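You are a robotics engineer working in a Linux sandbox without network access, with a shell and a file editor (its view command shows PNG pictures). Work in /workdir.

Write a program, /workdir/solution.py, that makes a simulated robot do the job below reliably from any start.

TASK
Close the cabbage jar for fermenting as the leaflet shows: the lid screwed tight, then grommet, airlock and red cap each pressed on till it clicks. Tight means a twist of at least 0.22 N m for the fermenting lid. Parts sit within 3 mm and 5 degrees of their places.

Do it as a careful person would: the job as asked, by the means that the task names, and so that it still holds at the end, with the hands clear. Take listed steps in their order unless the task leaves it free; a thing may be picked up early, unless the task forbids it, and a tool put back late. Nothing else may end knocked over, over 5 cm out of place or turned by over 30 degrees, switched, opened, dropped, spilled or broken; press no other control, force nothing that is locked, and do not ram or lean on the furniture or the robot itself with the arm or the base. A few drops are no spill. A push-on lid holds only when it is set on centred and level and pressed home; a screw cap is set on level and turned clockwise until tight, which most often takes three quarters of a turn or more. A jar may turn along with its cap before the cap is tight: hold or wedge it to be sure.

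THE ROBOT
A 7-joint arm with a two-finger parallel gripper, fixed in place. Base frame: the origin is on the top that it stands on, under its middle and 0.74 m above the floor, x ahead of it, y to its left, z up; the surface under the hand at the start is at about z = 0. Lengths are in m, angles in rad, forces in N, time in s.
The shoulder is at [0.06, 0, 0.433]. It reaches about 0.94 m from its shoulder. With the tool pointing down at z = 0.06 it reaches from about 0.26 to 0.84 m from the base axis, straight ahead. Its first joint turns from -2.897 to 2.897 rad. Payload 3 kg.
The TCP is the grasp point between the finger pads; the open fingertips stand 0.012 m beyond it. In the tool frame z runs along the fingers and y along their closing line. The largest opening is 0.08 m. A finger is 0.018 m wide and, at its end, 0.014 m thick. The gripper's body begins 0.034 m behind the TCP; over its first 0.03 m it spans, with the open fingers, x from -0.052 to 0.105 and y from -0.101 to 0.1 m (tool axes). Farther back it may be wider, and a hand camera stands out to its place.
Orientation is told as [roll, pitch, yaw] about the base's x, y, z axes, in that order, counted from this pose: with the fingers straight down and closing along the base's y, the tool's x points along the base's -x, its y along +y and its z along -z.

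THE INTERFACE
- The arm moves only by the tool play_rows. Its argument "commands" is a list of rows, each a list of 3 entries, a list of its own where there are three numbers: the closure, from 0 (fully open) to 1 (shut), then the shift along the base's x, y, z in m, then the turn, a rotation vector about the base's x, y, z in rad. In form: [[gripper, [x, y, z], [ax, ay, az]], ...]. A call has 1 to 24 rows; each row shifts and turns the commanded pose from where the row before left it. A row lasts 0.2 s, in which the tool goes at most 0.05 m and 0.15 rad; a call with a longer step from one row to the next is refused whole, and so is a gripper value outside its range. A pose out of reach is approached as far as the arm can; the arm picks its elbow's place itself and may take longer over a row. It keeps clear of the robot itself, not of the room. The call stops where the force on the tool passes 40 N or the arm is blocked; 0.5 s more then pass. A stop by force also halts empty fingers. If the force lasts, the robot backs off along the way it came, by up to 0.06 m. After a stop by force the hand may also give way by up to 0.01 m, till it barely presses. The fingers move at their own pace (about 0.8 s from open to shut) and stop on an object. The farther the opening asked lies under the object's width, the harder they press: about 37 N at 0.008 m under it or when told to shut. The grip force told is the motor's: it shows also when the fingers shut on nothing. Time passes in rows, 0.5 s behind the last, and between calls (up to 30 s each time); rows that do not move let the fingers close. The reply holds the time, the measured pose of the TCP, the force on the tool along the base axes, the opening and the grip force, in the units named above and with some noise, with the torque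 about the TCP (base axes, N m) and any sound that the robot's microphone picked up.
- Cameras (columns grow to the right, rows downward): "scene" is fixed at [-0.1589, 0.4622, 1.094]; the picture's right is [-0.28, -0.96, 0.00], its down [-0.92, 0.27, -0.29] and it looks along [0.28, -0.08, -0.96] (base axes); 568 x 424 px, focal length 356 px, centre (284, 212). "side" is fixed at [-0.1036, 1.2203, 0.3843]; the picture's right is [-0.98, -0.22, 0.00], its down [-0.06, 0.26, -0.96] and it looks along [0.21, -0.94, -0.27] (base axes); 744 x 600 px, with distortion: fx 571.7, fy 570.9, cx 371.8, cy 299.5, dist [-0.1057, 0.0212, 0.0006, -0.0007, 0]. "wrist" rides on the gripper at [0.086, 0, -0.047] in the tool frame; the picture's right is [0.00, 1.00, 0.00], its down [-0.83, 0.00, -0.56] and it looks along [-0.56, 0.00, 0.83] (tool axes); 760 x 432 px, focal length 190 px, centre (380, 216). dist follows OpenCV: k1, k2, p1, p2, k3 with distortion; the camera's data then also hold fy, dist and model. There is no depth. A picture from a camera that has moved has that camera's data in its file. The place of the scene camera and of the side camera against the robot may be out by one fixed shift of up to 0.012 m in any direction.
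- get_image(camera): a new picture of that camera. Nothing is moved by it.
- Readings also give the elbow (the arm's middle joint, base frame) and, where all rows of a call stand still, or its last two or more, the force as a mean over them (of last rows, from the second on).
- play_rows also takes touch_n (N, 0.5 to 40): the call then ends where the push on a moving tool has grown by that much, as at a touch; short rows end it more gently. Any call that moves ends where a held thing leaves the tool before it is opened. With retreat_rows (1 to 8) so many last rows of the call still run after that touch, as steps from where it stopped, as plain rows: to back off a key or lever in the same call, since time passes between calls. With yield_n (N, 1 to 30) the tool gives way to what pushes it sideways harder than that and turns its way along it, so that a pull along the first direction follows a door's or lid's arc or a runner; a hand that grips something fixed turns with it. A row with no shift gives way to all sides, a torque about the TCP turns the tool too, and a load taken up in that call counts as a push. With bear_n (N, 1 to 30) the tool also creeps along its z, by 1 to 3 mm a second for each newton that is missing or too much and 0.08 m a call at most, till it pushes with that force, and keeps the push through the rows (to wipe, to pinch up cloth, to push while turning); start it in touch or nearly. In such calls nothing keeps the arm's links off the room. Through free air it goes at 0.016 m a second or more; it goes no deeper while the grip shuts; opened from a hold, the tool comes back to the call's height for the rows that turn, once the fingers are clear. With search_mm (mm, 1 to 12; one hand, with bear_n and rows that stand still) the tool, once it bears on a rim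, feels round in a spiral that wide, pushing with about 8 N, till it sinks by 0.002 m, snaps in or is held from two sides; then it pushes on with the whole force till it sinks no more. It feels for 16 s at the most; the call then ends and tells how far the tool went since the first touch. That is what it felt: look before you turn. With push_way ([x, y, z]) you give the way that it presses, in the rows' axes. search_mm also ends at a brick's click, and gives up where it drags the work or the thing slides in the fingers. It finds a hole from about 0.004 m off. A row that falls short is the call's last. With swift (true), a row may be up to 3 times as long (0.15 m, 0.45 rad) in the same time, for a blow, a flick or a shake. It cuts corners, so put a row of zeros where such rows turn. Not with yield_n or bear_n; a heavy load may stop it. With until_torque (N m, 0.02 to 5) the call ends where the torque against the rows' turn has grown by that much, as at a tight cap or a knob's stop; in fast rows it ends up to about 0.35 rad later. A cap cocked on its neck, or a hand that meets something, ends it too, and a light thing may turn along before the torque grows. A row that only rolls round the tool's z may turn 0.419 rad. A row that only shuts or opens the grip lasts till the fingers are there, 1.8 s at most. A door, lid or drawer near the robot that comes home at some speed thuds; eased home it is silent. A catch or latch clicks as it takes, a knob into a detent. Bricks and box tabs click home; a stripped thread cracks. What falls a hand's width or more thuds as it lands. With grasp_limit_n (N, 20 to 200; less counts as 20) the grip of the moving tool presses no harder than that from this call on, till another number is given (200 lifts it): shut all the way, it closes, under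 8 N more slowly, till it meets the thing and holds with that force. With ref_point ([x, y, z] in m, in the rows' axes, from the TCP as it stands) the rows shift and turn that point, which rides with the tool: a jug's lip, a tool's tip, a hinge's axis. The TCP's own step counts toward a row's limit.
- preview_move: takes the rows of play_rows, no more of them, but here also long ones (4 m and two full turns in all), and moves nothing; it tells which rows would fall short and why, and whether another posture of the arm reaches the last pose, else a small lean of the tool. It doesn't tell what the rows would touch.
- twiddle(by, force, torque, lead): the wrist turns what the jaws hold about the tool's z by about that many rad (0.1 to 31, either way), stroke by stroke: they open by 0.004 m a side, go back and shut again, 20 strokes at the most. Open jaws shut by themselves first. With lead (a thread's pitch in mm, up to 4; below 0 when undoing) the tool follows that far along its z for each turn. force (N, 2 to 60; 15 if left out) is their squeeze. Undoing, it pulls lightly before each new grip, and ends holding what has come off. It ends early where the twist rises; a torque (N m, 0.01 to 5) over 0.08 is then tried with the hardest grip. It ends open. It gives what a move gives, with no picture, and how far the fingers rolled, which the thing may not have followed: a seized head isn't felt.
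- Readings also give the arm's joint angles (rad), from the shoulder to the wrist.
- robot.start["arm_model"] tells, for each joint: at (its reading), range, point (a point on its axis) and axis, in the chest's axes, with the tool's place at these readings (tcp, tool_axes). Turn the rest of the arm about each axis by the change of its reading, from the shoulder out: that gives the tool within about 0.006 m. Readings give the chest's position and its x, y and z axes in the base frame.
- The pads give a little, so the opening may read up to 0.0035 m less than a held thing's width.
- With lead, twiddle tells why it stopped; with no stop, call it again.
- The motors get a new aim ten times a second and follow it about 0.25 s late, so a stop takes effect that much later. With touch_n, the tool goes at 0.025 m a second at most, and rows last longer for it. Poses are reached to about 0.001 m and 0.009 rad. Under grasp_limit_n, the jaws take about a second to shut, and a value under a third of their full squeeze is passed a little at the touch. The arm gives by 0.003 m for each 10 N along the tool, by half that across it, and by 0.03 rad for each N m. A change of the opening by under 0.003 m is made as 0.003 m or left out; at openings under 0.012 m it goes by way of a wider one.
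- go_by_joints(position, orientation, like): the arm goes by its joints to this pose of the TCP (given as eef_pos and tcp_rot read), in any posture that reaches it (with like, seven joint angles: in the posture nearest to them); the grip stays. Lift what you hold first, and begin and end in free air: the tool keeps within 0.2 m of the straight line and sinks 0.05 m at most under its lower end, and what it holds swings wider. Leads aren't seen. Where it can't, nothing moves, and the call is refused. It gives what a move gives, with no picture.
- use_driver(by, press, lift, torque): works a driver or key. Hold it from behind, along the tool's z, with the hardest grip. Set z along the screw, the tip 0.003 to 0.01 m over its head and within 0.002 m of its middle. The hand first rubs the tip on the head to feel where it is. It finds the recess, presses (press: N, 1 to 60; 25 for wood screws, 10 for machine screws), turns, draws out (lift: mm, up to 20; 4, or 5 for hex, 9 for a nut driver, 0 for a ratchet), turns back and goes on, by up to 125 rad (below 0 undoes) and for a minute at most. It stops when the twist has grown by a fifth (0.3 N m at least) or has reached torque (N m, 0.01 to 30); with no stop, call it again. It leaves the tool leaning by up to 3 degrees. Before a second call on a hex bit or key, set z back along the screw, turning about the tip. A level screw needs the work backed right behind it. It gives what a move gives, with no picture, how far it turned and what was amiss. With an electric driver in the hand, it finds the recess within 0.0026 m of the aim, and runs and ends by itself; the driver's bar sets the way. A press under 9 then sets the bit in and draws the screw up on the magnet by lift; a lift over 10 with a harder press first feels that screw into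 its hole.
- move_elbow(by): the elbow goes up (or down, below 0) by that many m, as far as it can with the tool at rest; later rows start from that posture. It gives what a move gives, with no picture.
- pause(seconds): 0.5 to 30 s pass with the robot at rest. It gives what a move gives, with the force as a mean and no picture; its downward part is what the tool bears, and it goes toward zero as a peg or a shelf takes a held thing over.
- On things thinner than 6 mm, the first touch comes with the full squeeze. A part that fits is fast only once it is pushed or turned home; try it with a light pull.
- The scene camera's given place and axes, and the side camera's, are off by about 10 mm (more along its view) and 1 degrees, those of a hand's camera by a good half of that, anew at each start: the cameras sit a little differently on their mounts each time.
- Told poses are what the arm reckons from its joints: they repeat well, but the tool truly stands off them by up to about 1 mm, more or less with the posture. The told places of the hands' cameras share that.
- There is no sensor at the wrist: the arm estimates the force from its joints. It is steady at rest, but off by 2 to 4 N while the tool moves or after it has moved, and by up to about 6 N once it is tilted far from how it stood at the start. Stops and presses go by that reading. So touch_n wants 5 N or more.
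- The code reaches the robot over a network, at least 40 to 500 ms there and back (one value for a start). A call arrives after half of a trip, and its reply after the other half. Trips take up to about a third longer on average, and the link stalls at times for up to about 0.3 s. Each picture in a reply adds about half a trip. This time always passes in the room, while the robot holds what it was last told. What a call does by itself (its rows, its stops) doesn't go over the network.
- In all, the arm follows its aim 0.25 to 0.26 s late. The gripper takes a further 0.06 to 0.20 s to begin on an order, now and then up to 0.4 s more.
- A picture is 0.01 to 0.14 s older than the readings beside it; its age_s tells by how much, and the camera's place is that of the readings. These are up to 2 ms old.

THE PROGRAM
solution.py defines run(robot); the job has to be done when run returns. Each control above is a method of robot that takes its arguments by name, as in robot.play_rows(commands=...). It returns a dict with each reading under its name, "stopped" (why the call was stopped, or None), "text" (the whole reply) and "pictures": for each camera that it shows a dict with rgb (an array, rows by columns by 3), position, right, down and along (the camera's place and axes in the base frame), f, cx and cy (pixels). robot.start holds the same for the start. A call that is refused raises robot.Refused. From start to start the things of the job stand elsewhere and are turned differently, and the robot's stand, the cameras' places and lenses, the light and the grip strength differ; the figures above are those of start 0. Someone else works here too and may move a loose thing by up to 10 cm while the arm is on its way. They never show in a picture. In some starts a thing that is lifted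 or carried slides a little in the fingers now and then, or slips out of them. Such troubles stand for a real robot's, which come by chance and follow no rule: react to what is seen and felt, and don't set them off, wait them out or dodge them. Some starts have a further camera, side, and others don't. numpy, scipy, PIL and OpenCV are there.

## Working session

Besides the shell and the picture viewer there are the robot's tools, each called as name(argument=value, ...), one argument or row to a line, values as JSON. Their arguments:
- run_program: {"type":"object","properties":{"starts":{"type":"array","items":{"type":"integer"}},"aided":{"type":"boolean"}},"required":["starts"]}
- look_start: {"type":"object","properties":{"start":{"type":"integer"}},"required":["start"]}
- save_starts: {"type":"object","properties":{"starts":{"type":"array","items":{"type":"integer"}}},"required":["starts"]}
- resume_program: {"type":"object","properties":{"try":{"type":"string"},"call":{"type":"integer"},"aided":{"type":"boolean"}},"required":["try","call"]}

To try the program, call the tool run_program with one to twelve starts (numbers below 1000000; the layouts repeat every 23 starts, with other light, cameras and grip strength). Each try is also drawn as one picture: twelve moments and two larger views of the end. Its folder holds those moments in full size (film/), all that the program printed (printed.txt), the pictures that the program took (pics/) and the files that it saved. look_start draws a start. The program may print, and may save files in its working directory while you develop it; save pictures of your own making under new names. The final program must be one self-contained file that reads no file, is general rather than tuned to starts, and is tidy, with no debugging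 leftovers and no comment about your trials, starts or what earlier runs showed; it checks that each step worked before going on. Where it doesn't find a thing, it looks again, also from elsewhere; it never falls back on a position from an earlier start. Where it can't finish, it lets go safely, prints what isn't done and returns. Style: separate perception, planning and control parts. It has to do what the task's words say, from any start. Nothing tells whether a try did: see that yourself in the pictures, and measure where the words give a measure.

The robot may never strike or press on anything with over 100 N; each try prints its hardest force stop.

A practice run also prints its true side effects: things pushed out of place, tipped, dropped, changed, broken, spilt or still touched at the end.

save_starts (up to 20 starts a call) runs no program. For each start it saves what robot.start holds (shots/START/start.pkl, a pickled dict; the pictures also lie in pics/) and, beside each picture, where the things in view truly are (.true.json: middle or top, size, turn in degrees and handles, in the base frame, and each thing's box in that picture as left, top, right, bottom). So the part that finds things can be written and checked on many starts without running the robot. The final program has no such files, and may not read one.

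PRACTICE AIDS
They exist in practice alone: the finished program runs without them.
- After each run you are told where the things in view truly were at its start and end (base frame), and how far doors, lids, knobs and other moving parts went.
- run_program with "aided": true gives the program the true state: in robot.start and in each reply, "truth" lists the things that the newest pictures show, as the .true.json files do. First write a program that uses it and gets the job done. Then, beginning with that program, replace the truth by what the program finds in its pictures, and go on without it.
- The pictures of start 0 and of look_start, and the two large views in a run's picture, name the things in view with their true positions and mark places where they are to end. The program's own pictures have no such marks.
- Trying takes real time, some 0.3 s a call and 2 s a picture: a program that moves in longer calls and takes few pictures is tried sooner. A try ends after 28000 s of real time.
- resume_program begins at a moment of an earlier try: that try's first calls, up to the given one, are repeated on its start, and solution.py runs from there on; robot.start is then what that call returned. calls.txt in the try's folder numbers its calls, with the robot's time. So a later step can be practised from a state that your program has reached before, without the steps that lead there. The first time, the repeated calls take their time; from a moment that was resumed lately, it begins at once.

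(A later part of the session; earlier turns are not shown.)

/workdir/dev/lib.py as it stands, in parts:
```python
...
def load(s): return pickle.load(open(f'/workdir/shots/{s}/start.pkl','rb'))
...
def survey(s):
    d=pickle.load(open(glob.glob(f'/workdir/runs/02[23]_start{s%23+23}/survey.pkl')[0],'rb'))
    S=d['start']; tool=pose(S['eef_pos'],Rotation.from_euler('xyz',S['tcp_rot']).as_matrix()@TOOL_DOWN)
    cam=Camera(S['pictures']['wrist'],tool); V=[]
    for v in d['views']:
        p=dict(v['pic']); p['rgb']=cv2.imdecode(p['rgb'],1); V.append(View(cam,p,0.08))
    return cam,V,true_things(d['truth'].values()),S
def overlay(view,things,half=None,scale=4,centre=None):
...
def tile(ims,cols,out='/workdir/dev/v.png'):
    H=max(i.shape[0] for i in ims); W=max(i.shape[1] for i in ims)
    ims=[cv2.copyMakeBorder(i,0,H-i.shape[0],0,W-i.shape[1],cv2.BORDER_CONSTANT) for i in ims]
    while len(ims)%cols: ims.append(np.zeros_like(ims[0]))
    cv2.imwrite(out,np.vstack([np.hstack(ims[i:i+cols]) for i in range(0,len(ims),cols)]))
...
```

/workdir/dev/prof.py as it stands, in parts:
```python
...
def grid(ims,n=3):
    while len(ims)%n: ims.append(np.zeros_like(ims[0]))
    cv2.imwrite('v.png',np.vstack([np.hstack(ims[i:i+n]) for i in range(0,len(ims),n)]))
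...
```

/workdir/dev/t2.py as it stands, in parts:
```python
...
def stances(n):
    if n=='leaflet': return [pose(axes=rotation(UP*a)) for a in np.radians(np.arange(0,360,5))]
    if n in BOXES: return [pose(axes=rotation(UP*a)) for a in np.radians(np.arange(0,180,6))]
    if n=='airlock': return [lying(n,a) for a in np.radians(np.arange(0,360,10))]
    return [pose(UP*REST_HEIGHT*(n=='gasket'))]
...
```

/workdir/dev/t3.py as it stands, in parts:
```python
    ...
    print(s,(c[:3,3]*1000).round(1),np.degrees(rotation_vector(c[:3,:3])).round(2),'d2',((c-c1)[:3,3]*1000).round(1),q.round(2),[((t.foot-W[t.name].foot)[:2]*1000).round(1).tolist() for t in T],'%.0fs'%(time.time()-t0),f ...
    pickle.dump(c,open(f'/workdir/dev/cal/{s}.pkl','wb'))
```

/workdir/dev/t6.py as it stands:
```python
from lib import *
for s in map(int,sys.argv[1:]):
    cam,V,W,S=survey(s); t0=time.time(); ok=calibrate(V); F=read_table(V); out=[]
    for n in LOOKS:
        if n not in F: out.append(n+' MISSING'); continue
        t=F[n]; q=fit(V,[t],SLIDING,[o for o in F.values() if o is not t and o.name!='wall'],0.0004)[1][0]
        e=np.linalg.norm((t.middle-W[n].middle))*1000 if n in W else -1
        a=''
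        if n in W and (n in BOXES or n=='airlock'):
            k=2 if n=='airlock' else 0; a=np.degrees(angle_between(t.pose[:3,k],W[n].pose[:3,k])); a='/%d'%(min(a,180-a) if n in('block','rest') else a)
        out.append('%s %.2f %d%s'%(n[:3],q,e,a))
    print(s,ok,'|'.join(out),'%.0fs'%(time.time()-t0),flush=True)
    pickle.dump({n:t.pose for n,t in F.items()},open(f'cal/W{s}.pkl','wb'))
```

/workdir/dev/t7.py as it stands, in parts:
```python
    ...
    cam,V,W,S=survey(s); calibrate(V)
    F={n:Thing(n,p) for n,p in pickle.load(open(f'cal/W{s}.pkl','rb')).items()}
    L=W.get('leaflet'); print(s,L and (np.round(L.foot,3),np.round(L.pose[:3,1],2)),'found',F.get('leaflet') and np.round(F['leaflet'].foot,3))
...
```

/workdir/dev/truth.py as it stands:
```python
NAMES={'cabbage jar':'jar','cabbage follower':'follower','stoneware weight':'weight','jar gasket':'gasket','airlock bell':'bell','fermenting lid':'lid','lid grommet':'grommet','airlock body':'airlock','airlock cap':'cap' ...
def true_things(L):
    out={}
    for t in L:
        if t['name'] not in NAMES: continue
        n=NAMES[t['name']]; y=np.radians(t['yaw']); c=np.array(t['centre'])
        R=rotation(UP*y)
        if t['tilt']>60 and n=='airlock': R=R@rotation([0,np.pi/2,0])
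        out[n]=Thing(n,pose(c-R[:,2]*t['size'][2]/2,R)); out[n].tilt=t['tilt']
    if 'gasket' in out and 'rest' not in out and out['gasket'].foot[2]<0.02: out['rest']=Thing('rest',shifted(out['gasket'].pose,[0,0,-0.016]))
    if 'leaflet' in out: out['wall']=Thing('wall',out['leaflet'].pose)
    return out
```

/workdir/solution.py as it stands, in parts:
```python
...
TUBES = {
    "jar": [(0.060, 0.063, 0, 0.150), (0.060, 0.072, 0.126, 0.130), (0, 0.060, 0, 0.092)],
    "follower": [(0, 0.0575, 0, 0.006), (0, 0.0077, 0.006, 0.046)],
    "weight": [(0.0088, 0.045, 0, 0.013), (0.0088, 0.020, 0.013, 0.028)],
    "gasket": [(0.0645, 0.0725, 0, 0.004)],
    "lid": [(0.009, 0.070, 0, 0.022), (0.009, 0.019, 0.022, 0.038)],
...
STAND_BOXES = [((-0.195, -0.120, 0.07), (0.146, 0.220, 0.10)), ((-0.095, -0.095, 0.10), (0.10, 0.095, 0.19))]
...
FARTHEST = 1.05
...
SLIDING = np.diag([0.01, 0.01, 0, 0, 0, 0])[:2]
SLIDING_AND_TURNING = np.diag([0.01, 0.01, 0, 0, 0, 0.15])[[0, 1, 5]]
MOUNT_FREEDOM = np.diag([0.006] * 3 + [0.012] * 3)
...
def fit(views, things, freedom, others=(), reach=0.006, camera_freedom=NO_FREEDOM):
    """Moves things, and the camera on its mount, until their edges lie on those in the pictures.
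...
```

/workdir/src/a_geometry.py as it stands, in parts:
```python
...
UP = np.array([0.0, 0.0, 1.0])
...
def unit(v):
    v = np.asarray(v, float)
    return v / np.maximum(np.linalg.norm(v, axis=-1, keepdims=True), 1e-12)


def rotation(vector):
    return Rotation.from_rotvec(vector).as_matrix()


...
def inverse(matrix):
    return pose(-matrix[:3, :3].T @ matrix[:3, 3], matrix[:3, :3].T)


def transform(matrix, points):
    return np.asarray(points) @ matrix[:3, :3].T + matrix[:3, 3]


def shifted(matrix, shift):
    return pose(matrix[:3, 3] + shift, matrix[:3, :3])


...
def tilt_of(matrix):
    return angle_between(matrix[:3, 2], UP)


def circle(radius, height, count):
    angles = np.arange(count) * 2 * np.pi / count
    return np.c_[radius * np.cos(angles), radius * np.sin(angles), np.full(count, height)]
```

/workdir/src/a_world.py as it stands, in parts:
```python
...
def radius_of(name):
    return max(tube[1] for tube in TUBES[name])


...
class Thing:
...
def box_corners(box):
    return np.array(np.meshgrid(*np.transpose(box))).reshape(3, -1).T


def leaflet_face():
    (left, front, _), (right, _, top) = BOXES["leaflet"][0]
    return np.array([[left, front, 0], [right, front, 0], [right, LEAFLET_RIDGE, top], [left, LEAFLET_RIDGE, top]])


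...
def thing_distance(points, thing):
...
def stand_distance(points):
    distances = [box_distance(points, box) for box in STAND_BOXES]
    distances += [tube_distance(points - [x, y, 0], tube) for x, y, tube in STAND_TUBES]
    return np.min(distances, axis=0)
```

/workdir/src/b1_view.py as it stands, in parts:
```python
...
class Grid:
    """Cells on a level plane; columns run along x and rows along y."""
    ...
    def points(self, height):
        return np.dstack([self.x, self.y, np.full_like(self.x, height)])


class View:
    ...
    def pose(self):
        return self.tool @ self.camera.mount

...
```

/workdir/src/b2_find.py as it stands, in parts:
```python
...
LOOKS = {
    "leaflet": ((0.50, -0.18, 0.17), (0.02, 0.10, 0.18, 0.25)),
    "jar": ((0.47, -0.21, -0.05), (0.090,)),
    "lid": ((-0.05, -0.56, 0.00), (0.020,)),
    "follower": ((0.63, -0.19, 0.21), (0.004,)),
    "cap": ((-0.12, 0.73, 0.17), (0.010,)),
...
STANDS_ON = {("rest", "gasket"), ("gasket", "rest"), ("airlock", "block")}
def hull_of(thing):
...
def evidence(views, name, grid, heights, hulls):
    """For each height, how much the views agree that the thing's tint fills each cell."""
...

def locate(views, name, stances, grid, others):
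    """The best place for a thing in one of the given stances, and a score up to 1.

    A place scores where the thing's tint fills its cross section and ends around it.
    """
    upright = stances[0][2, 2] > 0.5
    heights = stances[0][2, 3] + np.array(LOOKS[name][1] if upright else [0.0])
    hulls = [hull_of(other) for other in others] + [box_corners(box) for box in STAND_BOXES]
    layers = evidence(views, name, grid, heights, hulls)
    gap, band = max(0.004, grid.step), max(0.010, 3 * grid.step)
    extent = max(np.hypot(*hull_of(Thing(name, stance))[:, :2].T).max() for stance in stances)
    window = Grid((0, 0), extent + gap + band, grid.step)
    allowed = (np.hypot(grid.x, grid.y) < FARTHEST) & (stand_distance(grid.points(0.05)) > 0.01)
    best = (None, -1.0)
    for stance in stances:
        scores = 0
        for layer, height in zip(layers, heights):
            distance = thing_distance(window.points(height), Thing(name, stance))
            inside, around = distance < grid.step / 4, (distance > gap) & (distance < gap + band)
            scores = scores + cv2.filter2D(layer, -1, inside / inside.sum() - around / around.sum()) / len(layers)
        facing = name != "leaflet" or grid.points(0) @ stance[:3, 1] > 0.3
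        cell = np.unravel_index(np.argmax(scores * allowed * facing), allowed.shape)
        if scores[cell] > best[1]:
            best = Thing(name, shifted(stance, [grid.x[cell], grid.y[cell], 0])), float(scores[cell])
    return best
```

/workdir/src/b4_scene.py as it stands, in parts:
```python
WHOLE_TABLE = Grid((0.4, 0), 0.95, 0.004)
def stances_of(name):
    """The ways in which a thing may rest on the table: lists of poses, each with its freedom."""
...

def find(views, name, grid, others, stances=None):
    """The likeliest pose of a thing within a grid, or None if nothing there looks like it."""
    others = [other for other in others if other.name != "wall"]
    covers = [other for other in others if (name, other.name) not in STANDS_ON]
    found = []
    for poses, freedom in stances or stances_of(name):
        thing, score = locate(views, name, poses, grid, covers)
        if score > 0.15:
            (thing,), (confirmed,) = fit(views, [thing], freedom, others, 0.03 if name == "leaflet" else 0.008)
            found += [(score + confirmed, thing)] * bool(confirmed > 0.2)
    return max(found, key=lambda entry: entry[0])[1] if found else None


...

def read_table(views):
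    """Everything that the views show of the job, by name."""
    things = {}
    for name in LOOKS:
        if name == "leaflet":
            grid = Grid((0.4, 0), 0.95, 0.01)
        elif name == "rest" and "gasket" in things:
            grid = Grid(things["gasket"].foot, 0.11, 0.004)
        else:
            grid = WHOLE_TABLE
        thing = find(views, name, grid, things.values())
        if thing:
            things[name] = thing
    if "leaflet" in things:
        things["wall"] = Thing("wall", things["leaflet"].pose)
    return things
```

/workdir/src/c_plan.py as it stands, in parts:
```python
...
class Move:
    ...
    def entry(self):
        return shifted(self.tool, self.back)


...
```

View /workdir/dev/v.png

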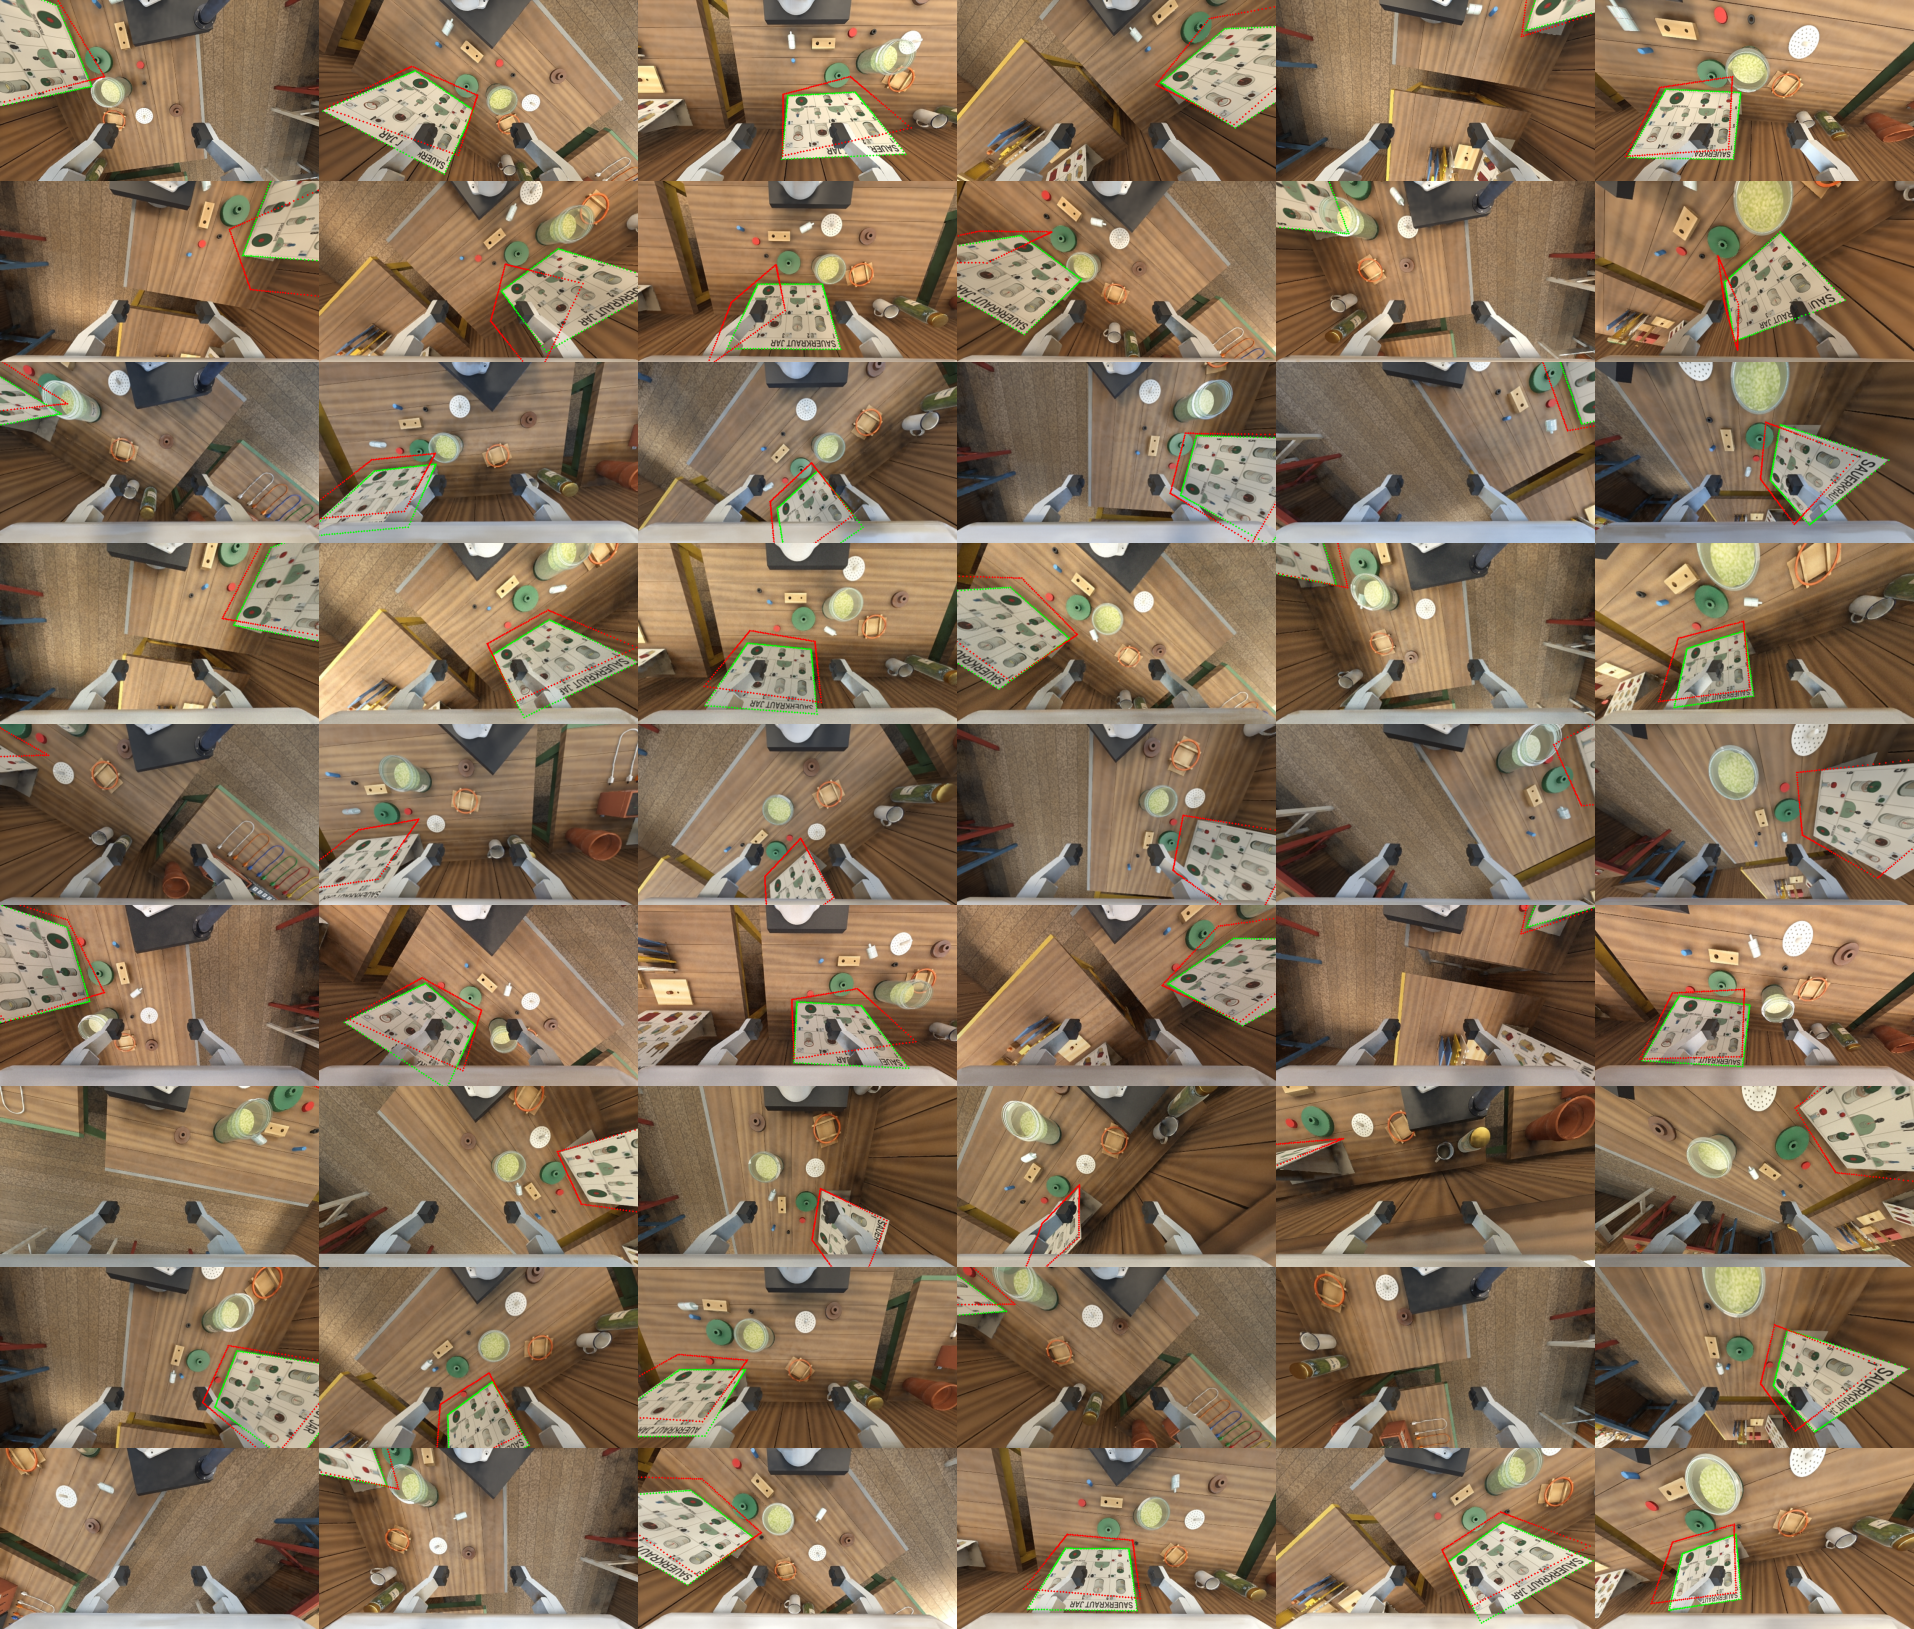

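```bash
cd /workdir && python3 - <<'E'
import re
s=open('src/b2_find.py').read()
i=s.index('def locate(')
s=s[:i]+'''def cross_sections(thing, points, step):
    """Which points lie in a thing and which just around it; the leaflet counts as its flat face."""
    if thing.name == "leaflet":
        local, (foot, _, corner, ridge) = transform(inverse(thing.pose), points), leaflet_face()
        on_plane = np.abs((local - foot) @ unit(np.cross([1, 0, 0], ridge - foot))) < step
        beyond = np.max([np.abs(local[..., 0]) - corner[0], -local[..., 2], local[..., 2] - corner[2]], axis=0)
        return on_plane & (beyond < 0), on_plane & (beyond > 0) & (beyond < 0.04)
    distance = thing_distance(points, thing)
    return distance < step / 4, (distance > 0.004) & (distance < 0.004 + max(0.010, 3 * step))


def locate(views, name, stances, grid, others, count=1):
    """The best places for a thing in one of the given stances, each with a score up to 1.

    A place scores where the thing's tint fills its cross section and ends around it.
    """
    upright = stances[0][2, 2] > 0.5
    heights = stances[0][2, 3] + np.array(LOOKS[name][1] if upright else [0.0])
    hulls = [hull_of(other) for other in others] + [box_corners(box) for box in STAND_BOXES]
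    layers = evidence(views, name, grid, heights, hulls)
    extent = max(np.hypot(*hull_of(Thing(name, stance))[:, :2].T).max() for stance in stances)
    window = Grid((0, 0), extent + 0.004 + max(0.010, 4 * grid.step), grid.step)
    best, best_stance = np.zeros(grid.x.shape), np.zeros(grid.x.shape, int)
    for number, stance in enumerate(stances):
        inside, around = cross_sections(Thing(name, stance), np.array([window.points(h) for h in heights]), grid.step)
        kernels = inside / inside.sum() - around / around.sum()
        scores = sum(cv2.filter2D(layer, -1, kernel) for layer, kernel in zip(layers, kernels))
        if name == "leaflet":
            scores *= grid.points(0) @ stance[:3, 1] > 0.3
        best_stance[scores > best] = number
        best = np.maximum(best, scores)
    best *= (np.hypot(grid.x, grid.y) < FARTHEST) & (stand_distance(grid.points(0.05)) > 0.01)
    places = []
    for _ in range(count):
        cell = np.unravel_index(np.argmax(best), best.shape)
        places.append((Thing(name, shifted(stances[best_stance[cell]], grid.points(0)[cell])), float(best[cell])))
        best *= np.hypot(grid.x - grid.x[cell], grid.y - grid.y[cell]) > extent
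    return places
'''
s=s.replace('(0.02, 0.10, 0.18, 0.25)','(-0.02, 0.02, 0.09, 0.17, 0.245, 0.285)')
open('src/b2_find.py','w').write(s)
E
cd dev; cat > t8.py <<'E'
from lib import *
ims=[]
for s,n in ((4,'jar'),(17,'jar'),(16,'cap'),(2,'airlock')):
    cam,V,W,S=survey(s); cam.correction=pickle.load(open(f'cal/{s}.pkl','rb'))
    F={k:Thing(k,p) for k,p in pickle.load(open(f'cal/W{s}.pkl','rb')).items()}
    st=stances_of(n)[0]
    L=locate(V,n,st[0],WHOLE_TABLE,[F[k] for k in list(LOOKS)[:list(LOOKS).index(n)] if k in F],3)
    print(s,n,np.round(W[n].middle,4),np.round(W[n].axis,2),'found',np.round(F[n].middle,4),[(np.round(t.middle,3),np.round(t.axis,1),round(sc,2)) for t,sc in L])
    for v in V[5:]:
        h=int(np.clip(190*(radius_of(n)+.045)/np.linalg.norm(v.eye-F[n].middle),20,80))
        ims.append(cv2.resize(overlay(v,[F[n]],h,6),(310,310),interpolation=cv2.INTER_AREA))
tile(ims,6)
for s in (0,4,7,8,2,6,10,16,18):
    cam,V,W,S=survey(s); cam.correction=pickle.load(open(f'cal/{s}.pkl','rb')); L=W.get('leaflet')
    (t,sc),=locate(V,'leaflet',stances_of('leaflet')[0][0],Grid((0.4,0),0.95,0.01),[]); (f,),q=fit(V,[t],SLIDING_AND_TURNING,[],0.03)
    print(s,L and (np.round(L.foot,3),np.round(L.pose[:3,1],2)),'  locate',np.round(t.foot,3),np.round(t.pose[:3,1],2),round(sc,2),np.round(f.foot,3),np.round(f.pose[:3,1],2),q)
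E
python3 t8.py
```

```text
4 jar [0.424 0.144 0.075] [0. 0. 1.] found [0.4298 0.1529 0.075 ] [(array([0.432, 0.156, 0.075]), array([0., 0., 1.]), 0.41), (array([0.448, 0.336, 0.075]), array([0., 0., 1.]), 0.09), (array([ 0.42 , -0.04 ,  0.075]), array([0., 0., 1.]), 0.07)]
17 jar [ 0.429 -0.361  0.075] [0. 0. 1.] found [ 0.4355 -0.3635  0.075 ] [(array([ 0.444, -0.368,  0.075]), array([0., 0., 1.]), 0.42), (array([ 0.156, -0.468,  0.075]), array([0., 0., 1.]), 0.1), (array([0.06 , 0.496, 0.075]), array([0., 0., 1.]), 0.09)]
16 cap [ 0.489 -0.538  0.006] [0. 0. 1.] found [-0.4151 -0.0133  0.006 ] [(array([-0.412, -0.02 ,  0.006]), array([0., 0., 1.]), 0.18), (array([-0.432, -0.012,  0.006]), array([0., 0., 1.]), 0.12), (array([-0.46 , -0.008,  0.006]), array([0., 0., 1.]), 0.12)]
2 airlock [ 0.829 -0.305  0.018] [ 0.71 -0.71  0.  ] found [ 0.8423 -0.3185  0.0178] [(array([ 0.848, -0.32 ,  0.018]), array([-0.8,  0.6,  0. ]), 0.63), (array([ 0.812, -0.292,  0.018]), array([ 0.8, -0.6,  0. ]), 0.5), (array([0.444, 0.492, 0.018]), array([-1.,  0.,  0.]), 0.49)]
0 (array([0.585, 0.156, 0.001]), array([1.  , 0.05, 0.  ]))   locate [0.58 0.15 0.  ] [ 1. -0.  0.] 0.69 [0.588 0.156 0.   ] [1.   0.05 0.  ] [0.76239219]
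4 (array([ 0.644, -0.053,  0.001]), array([1.  , 0.02, 0.  ]))   locate [ 0.64 -0.06  0.  ] [ 1. -0.  0.] 0.7 [ 0.646 -0.052  0.   ] [1.   0.02 0.  ] [0.72964046]
7 (array([0.818, 0.057, 0.001]), array([0.69, 0.72, 0.  ]))   locate [0.81 0.05 0.  ] [0.71 0.71 0.  ] 0.71 [0.819 0.057 0.   ] [0.7  0.71 0.  ] [0.69476486]
8 (array([ 0.65 , -0.129,  0.001]), array([ 0.99, -0.1 ,  0.  ]))   locate [ 0.64 -0.12  0.  ] [ 1.   -0.09  0.  ] 0.64 [ 0.653 -0.129  0.   ] [ 0.99 -0.11  0.  ] [0.75423218]
2 None   locate [0.91 0.   0.  ] [0.71 0.71 0.  ] 0.63 [0.93  0.003 0.   ] [0.69 0.73 0.  ] [0.73846858]
6 (array([0.614, 0.205, 0.001]), array([ 1.  , -0.05,  0.  ]))   locate [0.6 0.2 0. ] [ 1. -0.  0.] 0.55 [0.619 0.207 0.   ] [ 1.   -0.05  0.  ] [0.74940717]
10 None   locate [0.76 0.26 0.  ] [0.09 1.   0.  ] 0.53 [0.774 0.271 0.   ] [-0.01  1.    0.  ] [0.77426578]
16 (array([ 0.642, -0.543,  0.001]), array([1., 0., 0.]))   locate [ 0.63 -0.54  0.  ] [ 1. -0.  0.] 0.58 [ 0.644 -0.544  0.   ] [ 1.   -0.01  0.  ] [0.72015699]
18 (array([ 0.399, -0.51 ,  0.001]), array([ 0.77, -0.64,  0.  ]))   locate [ 0.4 -0.5  0. ] [ 0.71 -0.71  0.  ] 0.7 [ 0.399 -0.512  0.   ] [ 0.77 -0.64  0.  ] [0.77764889]
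```

View /workdir/dev/v.png

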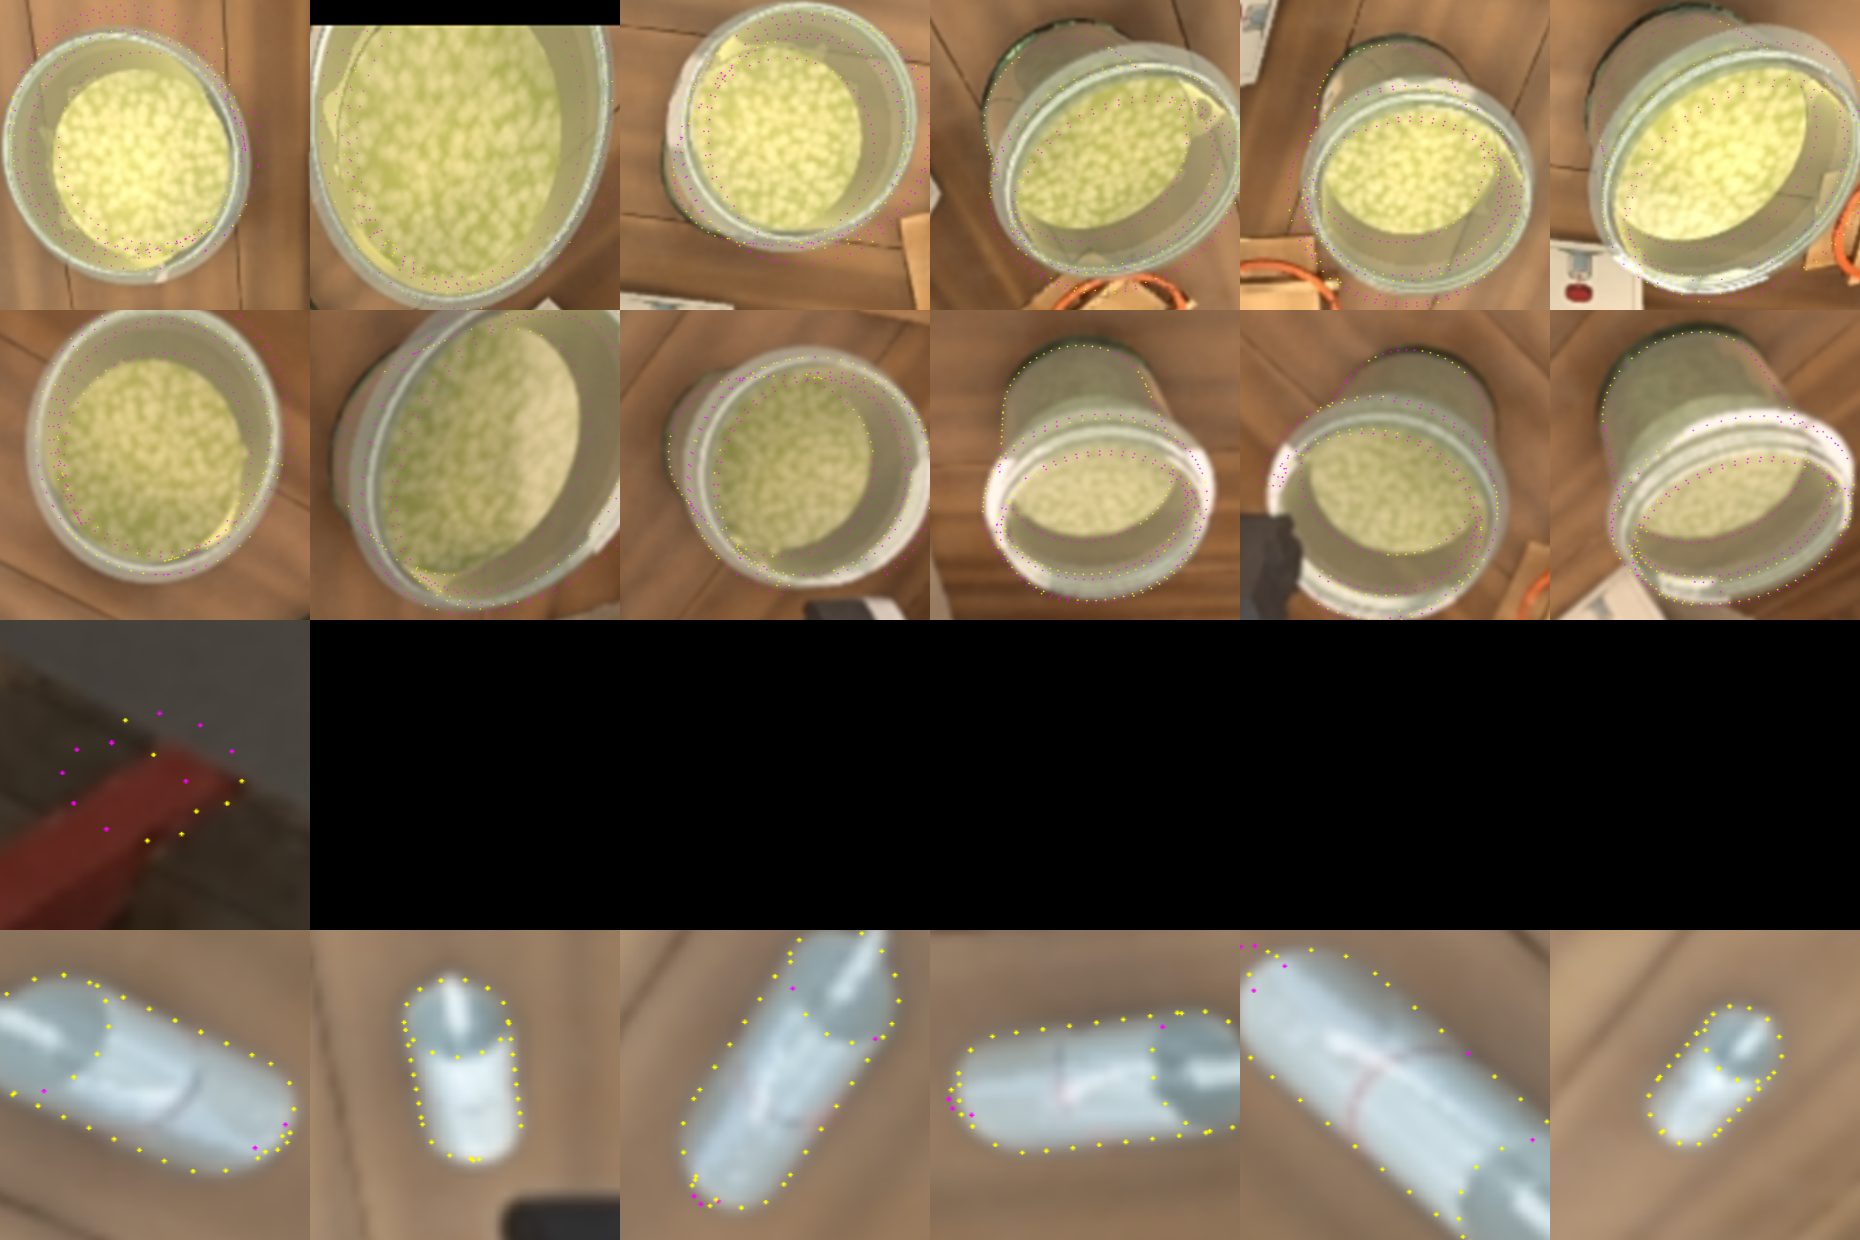

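```bash
cd /workdir && python3 - <<'E'
s=open('src/b4_scene.py').read()
i=s.index('def find('); j=s.index('def read_table')
s=s[:i]+'''def rivals_of(thing):
    """Starting poses for a fit: the given one, and those that are easily taken for it."""
    if thing.name == "jar":
        return [thing] + [replace(thing, pose=shifted(thing.pose, step)) for step in circle(0.01, 0, 6)]
    if thing.name == "airlock" and tilt_of(thing.pose) > 1:
        _, _, bottom, top = TUBES["airlock"][1]
        return [thing, replace(thing, pose=thing.pose @ pose(UP * (bottom + top), rotation([0, np.pi, 0])))]
    return [thing]


def best_fit(views, starts, freedom, others, reach):
    """The best confirmed of several fits, and how well it is confirmed."""
    fits = [fit(views, [start], freedom, others, reach) for start in starts]
    (thing,), (confirmed,) = max(fits, key=lambda result: result[1][0])
    return thing, confirmed


def find(views, name, grid, others, stances=None):
    """The likeliest pose of a thing within a grid, or None if nothing there looks like it."""
    others = [other for other in others if other.name != "wall"]
    covers = [other for other in others if (name, other.name) not in STANDS_ON]
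    found = []
    for poses, freedom in stances or stances_of(name):
        places = locate(views, name, poses, grid, covers, count=3)
        for thing, score in places:
            if score > max(0.15, 0.6 * places[0][1]):
                thing, confirmed = best_fit(views, rivals_of(thing), freedom, others, max(0.006, 3 * grid.step - 0.004))
                found += [(score + confirmed, thing)] * bool(confirmed > 0.35)
    return max(found, key=lambda entry: entry[0])[1] if found else None


def calibrate(views):
    """Corrects the camera's mount so that all views agree on the plainest parts; tells if they do."""
    (jar, _), = locate(views, "jar", [pose()], WHOLE_TABLE, [])
    located = [locate(views, name, [pose()], WHOLE_TABLE, [jar])[0] for name in ("lid", "follower", "cap", "bell")]
    marks = [thing for thing, score in located if score > 0.3]
    for reach in (0.012, 0.003) if marks else ():
        marks, confirmed = fit(views, marks, SLIDING, [jar], reach, camera_freedom=MOUNT_FREEDOM)
    return bool(marks) and (confirmed > 0.45).sum() >= 2


'''+s[j:]
open('src/b4_scene.py','w').write(s)
E
cd dev; export OMP_NUM_THREADS=1; (python3 t6.py 0 1 2 3 4 5 6 7 8 9 10 11 > o1.txt 2>&1 &) ; timeout 560 python3 t6.py 12 13 14 15 16 17 18 19 20 21 22 > o2.txt 2>&1; sleep 30; cat o1.txt o2.txt
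```

```text
0 True lea 0.77 2/0|jar 0.62 0|lid 0.80 0|fol 0.79 0|cap 0.89 0|bel 0.90 0|gas 0.88 0|res 0.80 0/0|blo 0.84 0/0|wei 0.76 1|air 0.80 1/0|gro 0.79 0 23s
1 True lea 0.70 3/0|jar 0.57 1|lid 0.77 0|fol 0.76 1|cap 0.90 1|bel 0.89 1|gas 0.85 1|res 0.79 2/0|blo 0.77 1/0|wei 0.76 1|air 0.71 0/0|gro 0.79 0 24s
2 True lea 0.74 -1|jar 0.54 0|lid 0.81 0|fol 0.75 0|cap 0.88 0|bel 0.90 1|gas 0.86 1|res 0.75 0/0|blo 0.73 1/0|wei 0.61 0|air 0.74 1/0|gro 0.79 0 24s
3 True lea 0.71 2/0|jar 0.60 0|lid 0.75 0|fol 0.77 0|cap 0.90 0|bel 0.86 0|gas 0.85 1|res 0.76 0/0|blo 0.77 0/0|wei 0.70 0|air 0.78 0/0|gro 0.77 0 23s
4 True lea 0.73 1/0|jar 0.59 0|lid 0.79 1|fol 0.75 1|cap 0.91 1|bel 0.85 1|gas 0.86 0|res 0.76 0/0|blo 0.77 0/0|wei 0.69 0|air 0.82 1/0|gro 0.79 1 24s
5 True lea 0.64 3/0|jar 0.48 0|lid 0.67 0|fol 0.76 0|cap 0.82 0|bel 0.87 0|gas 0.72 0|res 0.60 0/0|blo 0.73 1/0|wei 0.63 1|air 0.76 0/90|gro 0.65 0 27s
6 True lea 0.73 5/0|jar 0.65 2|lid 0.79 2|fol 0.79 1|cap 0.92 1|bel 0.89 1|gas 0.83 2|res 0.80 2/0|blo 0.81 1/0|wei 0.72 1|air 0.78 1/0|gro 0.80 1 26s
7 True lea 0.75 1/1|jar 0.57 1|lid 0.74 0|fol 0.74 0|cap 0.89 0|bel 0.88 0|gas 0.85 1|res 0.75 1/0|blo 0.75 0/0|wei 0.73 0|air 0.73 0/1|gro 0.76 0 28s
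8 True lea 0.75 3/0|jar 0.49 1|lid 0.76 1|fol 0.69 1|cap 0.88 0|bel 0.87 1|gas 0.81 1|res 0.74 1/0|blo 0.79 1/0|wei 0.69 1|air 0.78 0/0|gro 0.77 1 27s
9 True lea 0.70 3/0|jar 0.51 0|lid 0.77 0|fol 0.79 0|cap 0.88 0|bel 0.91 0|gas 0.81 0|res 0.73 1/0|blo 0.73 0/0|wei 0.70 0|air 0.74 0/3|gro 0.71 0 28s
10 True lea 0.79 -1|jar 0.63 0|lid 0.84 0|fol 0.82 1|cap 0.90 0|bel 0.91 0|gas 0.81 1|res 0.78 1/0|blo 0.80 0/0|wei 0.68 2|air 0.75 0/0|gro 0.84 1 26s
11 True lea 0.71 3/0|jar 0.61 1|lid 0.77 1|fol 0.72 1|cap 0.88 1|bel 0.92 1|gas 0.82 1|res 0.75 1/0|blo 0.79 1/0|wei 0.73 2|air 0.75 0/0|gro 0.75 1 27s
12 True lea 0.76 2/0|jar 0.63 0|lid 0.78 0|fol 0.78 0|cap 0.91 0|bel 0.87 0|gas 0.83 0|res 0.75 1/0|blo 0.81 0/0|wei 0.77 0|air 0.76 0/0|gro 0.79 0 23s
13 True lea 0.75 3/0|jar 0.58 1|lid 0.79 1|fol 0.74 1|cap 0.91 1|bel 0.88 1|gas 0.84 2|res 0.77 3/0|blo 0.81 2/0|wei 0.71 1|air 0.79 2/0|gro 0.80 2 24s
14 True lea 0.65 2/0|jar 0.45 0|lid 0.71 0|fol 0.74 0|cap 0.84 0|bel 0.86 0|gas 0.71 1|res 0.66 2/0|blo 0.70 0/0|wei 0.60 1|air 0.61 0/0|gro 0.67 0 24s
15 True lea 0.71 2/0|jar 0.47 0|lid 0.71 1|fol 0.73 0|cap 0.86 0|bel 0.88 0|gas 0.72 0|res 0.66 0/0|blo 0.75 1/0|wei 0.65 0|air 0.73 0/0|gro 0.70 0 26s
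16 True lea 0.72 2/0|jar 0.59 1|lid 0.79 1|fol 0.75 1|cap 0.88 1|bel 0.90 1|gas 0.85 1|res 0.77 0/0|blo 0.73 0/0|wei 0.68 1|air 0.78 1/89|gro 0.74 1 25s
17 True lea 0.74 -1|jar 0.51 0|lid 0.77 0|fol 0.76 1|cap 0.86 0|bel 0.88 0|gas 0.78 1|res 0.69 2/0|blo 0.73 1/0|wei 0.54 2|air 0.74 0/89|gro 0.73 1 28s
18 True lea 0.78 2/0|jar 0.58 1|lid 0.81 1|fol 0.77 0|cap 0.89 1|bel 0.83 1|gas 0.85 1|res 0.81 1/0|blo 0.77 1/0|wei 0.76 0|air 0.70 1/0|gro 0.79 1 27s
19 True lea 0.69 1/0|jar 0.55 0|lid 0.76 1|fol 0.78 0|cap 0.86 1|bel 0.89 0|gas 0.86 1|res 0.77 0/0|blo 0.75 1/0|wei 0.66 0|air 0.76 0/90|gro 0.77 1 26s
20 True lea 0.72 0/0|jar 0.44 0|lid 0.66 0|fol 0.72 0|cap 0.82 0|bel 0.89 1|gas 0.77 0|res 0.65 0/0|blo 0.67 0/0|wei 0.56 0|air 0.63 0/0|gro 0.63 0 28s
21 True lea 0.73 2/0|jar 0.54 0|lid 0.78 1|fol 0.81 1|cap 0.87 0|bel 0.89 1|gas 0.83 2|res 0.75 2/0|blo 0.81 0/0|wei 0.73 1|air 0.83 1/0|gro 0.77 0 27s
22 True lea 0.67 3/0|jar 0.48 1|lid 0.73 1|fol 0.78 1|cap 0.86 0|bel 0.87 0|gas 0.76 2|res 0.67 2/0|blo 0.65 1/0|wei 0.63 1|air 0.62 1/1|gro 0.73 1 26s
```

```bash
cd /workdir && ls runs | tr '\n' ' '; ls runs/017_start13 runs/021_start13; for r in 015 016 017 018; do echo == $r; cut -c1-230 runs/${r}_start13/printed.txt | tail -22; done
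```

```text
002_start1 004_start12 005_start6 006_start20 007_start20 008_start20 009_start20 010_start20 011_start20 012_start7 013_start13 014_start13 015_start13 016_start13 017_start13 018_start13 019_start13 020_start13 021_start13 022_start23 022_start24 022_start25 022_start26 022_start27 022_start28 022_start29 022_start30 022_start31 022_start32 022_start33 022_start34 023_start35 023_start36 023_start37 023_start38 023_start39 023_start40 023_start41 023_start42 023_start43 023_start44 023_start45 024_start59 024_start66 runs/017_start13:
calls.txt
film
film.png
pics
printed.txt
solution.py

runs/021_start13:
b0.pkl
b1.pkl
b2.pkl
b3.pkl
b4.pkl
b5.pkl
brel.pkl
c0.pkl
c1.pkl
c2.pkl
c3.pkl
c4.pkl
calls.txt
cap_at.pkl
cap_held.pkl
cap_hover.pkl
cap_pre.pkl
cb10.pkl
cdone.pkl
crel.pkl
ctouch.pkl
film
film.png
pics
printed.txt
solution.py
== 015
turn t 140.4 [0.5096, -0.0128, 0.1722] F [-8.8, 4.7, 25.7] w 0.0374 ff 34.7  {}
   truth lid [0.51, -0.013, 0.157] 105.0 0 [0.138, 0.175]
   truth jar [0.509, -0.013, 0.075] 128.0 0 [0.0, 0.15]
up t 145.5 [0.5095, -0.0142, 0.1759] F [0.5, 0.0, 0.7] w 0.0503 ff 0.1  {'mean force': [0.45, 0.08, 0.83]}
regrip t 152.6 [0.5094, -0.0129, 0.172] F [-0.4, 3.8, 2.4] w 0.0374 ff 35.5  {'mean force': [-0.78, 3.06, 2.31]}
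turn t 161.3 [0.5099, -0.013, 0.1695] F [-5.1, 4.0, 23.7] w 0.0374 ff 35.4  {}
   truth lid [0.51, -0.013, 0.154] -105.0 0 [0.135, 0.173]
   truth jar [0.51, -0.013, 0.075] 128.0 0 [0.0, 0.15]
up t 166.9 [0.5088, -0.0134, 0.1732] F [1.2, 0.5, 1.0] w 0.0503 ff 0.0  {'mean force': [1.23, 0.48, 1.0]}
regrip t 173.4 [0.5095, -0.013, 0.1699] F [1.3, 4.6, 2.5] w 0.0374 ff 35.2  {'mean force': [1.21, 3.63, 2.46]}
turn t 178.9 [0.5096, -0.0129, 0.1681] F [-1.7, 1.8, 1.6] w 0.0374 ff 35.1 row 22: the torque grew by the amount a {}
   truth lid [0.509, -0.013, 0.153] 136.0 0 [0.134, 0.172]
   truth jar [0.509, -0.013, 0.075] 128.0 0 [0.0, 0.15]
  travel 2 [ 0.   -0.    0.01 -0.    0.05  0.   -0.04] cost 0.0 room 0.037
MOVED grommet [ 2.17000000e-01 -3.12000000e-01 -1.73472348e-18] [ 0.166 -0.273  0.   ]
  travel 1 [ 0.    0.   -0.    0.   -0.   -0.    0.01] cost 0.2 room 0.037
grommet down t 194.3 [0.1653, -0.274, 0.0213] F [-1.5, -0.8, 0.5] w 0.0433 ff 0.1  {}
shut t 199.8 [0.1651, -0.2732, 0.0208] F [1.2, -0.6, 0.4] w 0.0203 ff 1.1  {'mean force': [0.94, -0.39, 0.67]}
   truth grommet [0.165, -0.273, 0.034] -41.0 1 [0.025, 0.043]
   expect [ 0.1659 -0.2726  0.034 ]
  travel 2 [-0.02  0.    0.02 -0.    0.    0.01 -0.01] cost 0.0 room 0.054
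   truth grommet [0.51, -0.013, 0.191] 139.0 1 [0.182, 0.2]
== 016
elbow: [0.2109, -0.006, 0.7222]
joints allow a turn about the tool's z of: [4.887, -2.269]
chest position: [0.0002, -0.0001, 0.4329]
chest axes: [[1.0, 0.0, 0.0], [0.0, 1.0, 0.0], [0.0, 0.0, 1.0]]
stopped in row 5: the force on the tool changed by as much as was asked; the commanded pose now lies on the row's line, as far along as the tool got
   truth grommet [0.51, -0.013, 0.172] 139.0 0 [0.163, 0.181]
closed t 226.3 [0.5099, -0.0127, 0.2044] F [1.9, 0.7, 2.2] w 0.012 ff 0.0  {'mean force': [1.97, 0.73, 2.1]}
touch t 229.9 [0.5103, -0.0125, 0.1937] F [-0.6, 2.3, 1.4] w 0.012 ff 0.1 row 14: the force on the tool changed b {}
   truth grommet [0.51, -0.013, 0.172] 139.0 0 [0.163, 0.181]
bear10 t 232.5 [0.5106, -0.0127, 0.1935] F [-3.9, 2.5, 10.8] w 0.012 ff 0.0  {'mean force': [-3.38, 2.48, 9.67]}
   truth grommet [0.51, -0.013, 0.172] 139.0 0 [0.163, 0.181]
bear15 t 235.1 [0.5106, -0.0127, 0.1934] F [-3.5, 2.3, 15.1] w 0.012 ff 0.0  {'mean force': [-3.43, 2.34, 14.53]}
   truth grommet [0.51, -0.013, 0.172] 139.0 0 [0.163, 0.181]
bear20 t 237.8 [0.5106, -0.0127, 0.1933] F [-5.3, 2.3, 20.1] w 0.012 ff 0.1  {'mean force': [-5.24, 2.42, 19.83]}
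   truth grommet [0.51, -0.013, 0.172] 139.0 0 [0.163, 0.181]
bear25 t 240.4 [0.5106, -0.0127, 0.1924] F [-9.7, 1.5, 25.1] w 0.012 ff 0.1  {'mean force': [-8.92, 1.23, 24.41], 'heard': 'snap'}
   truth grommet [0.51, -0.013, 0.171] 139.0 0 [0.162, 0.18]
bear30 t 243.0 [0.5111, -0.0125, 0.1924] F [-8.0, 4.2, 28.6] w 0.0123 ff 0.9  {'mean force': [-8.54, 3.61, 29.67]}
   truth grommet [0.51, -0.013, 0.171] 139.0 0 [0.162, 0.18]
   truth grommet [0.51, -0.013, 0.171] 140.0 0 [0.162, 0.18]
   truth lid [0.51, -0.013, 0.153] 136.0 0 [0.134, 0.172]
   truth jar [0.51, -0.013, 0.075] 128.0 0 [0.0, 0.15]
== 017
Traceback (most recent call last):
  File "solution.py", line 687, in run
    j.take('airlock',moves=lambda t: grips_across(t,0.058,[np.radians(45)]),width=0.033)
    ~~~~~~^^^^^^^^^^^^^^^^^^^^^^^^^^^^^^^^^^^^^^^^^^^^^^^^^^^^^^^^^^^^^^^^^^^^^^^^^^^^^^
  File "solution.py", line 673, in take
    t=s.W[n]; m=s.P.rank(moves(t) if moves else grips_from_above(t,[0],b),hand,(n,))[0]
                ~~~~~~~~~~~~~~~~~~~~~~~~~~~~~~~~~~~~~~~~~~~~~~~~~~~~~~~~~~~~~~~~~~~~^^^
IndexError: list index out of range
== 018
Traceback (most recent call last):
  File "solution.py", line 687, in run
    j.take('airlock',moves=lambda t: grips_across(t,0.058,[np.radians(45)],np.radians([-20,-10,0,10,20])),width=0.033)
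    ~~~~~~^^^^^^^^^^^^^^^^^^^^^^^^^^^^^^^^^^^^^^^^^^^^^^^^^^^^^^^^^^^^^^^^^^^^^^^^^^^^^^^^^^^^^^^^^^^^^^^^^^^^^^^^^^^^
  File "solution.py", line 673, in take
    t=s.W[n]; m=s.P.rank(moves(t) if moves else grips_from_above(t,[0],b),hand,(n,))[0]
                ~~~~~~~~~~~~~~~~~~~~~~~~~~~~~~~~~~~~~~~~~~~~~~~~~~~~~~~~~~~~~~~~~~~~^^^
IndexError: list index out of range
```

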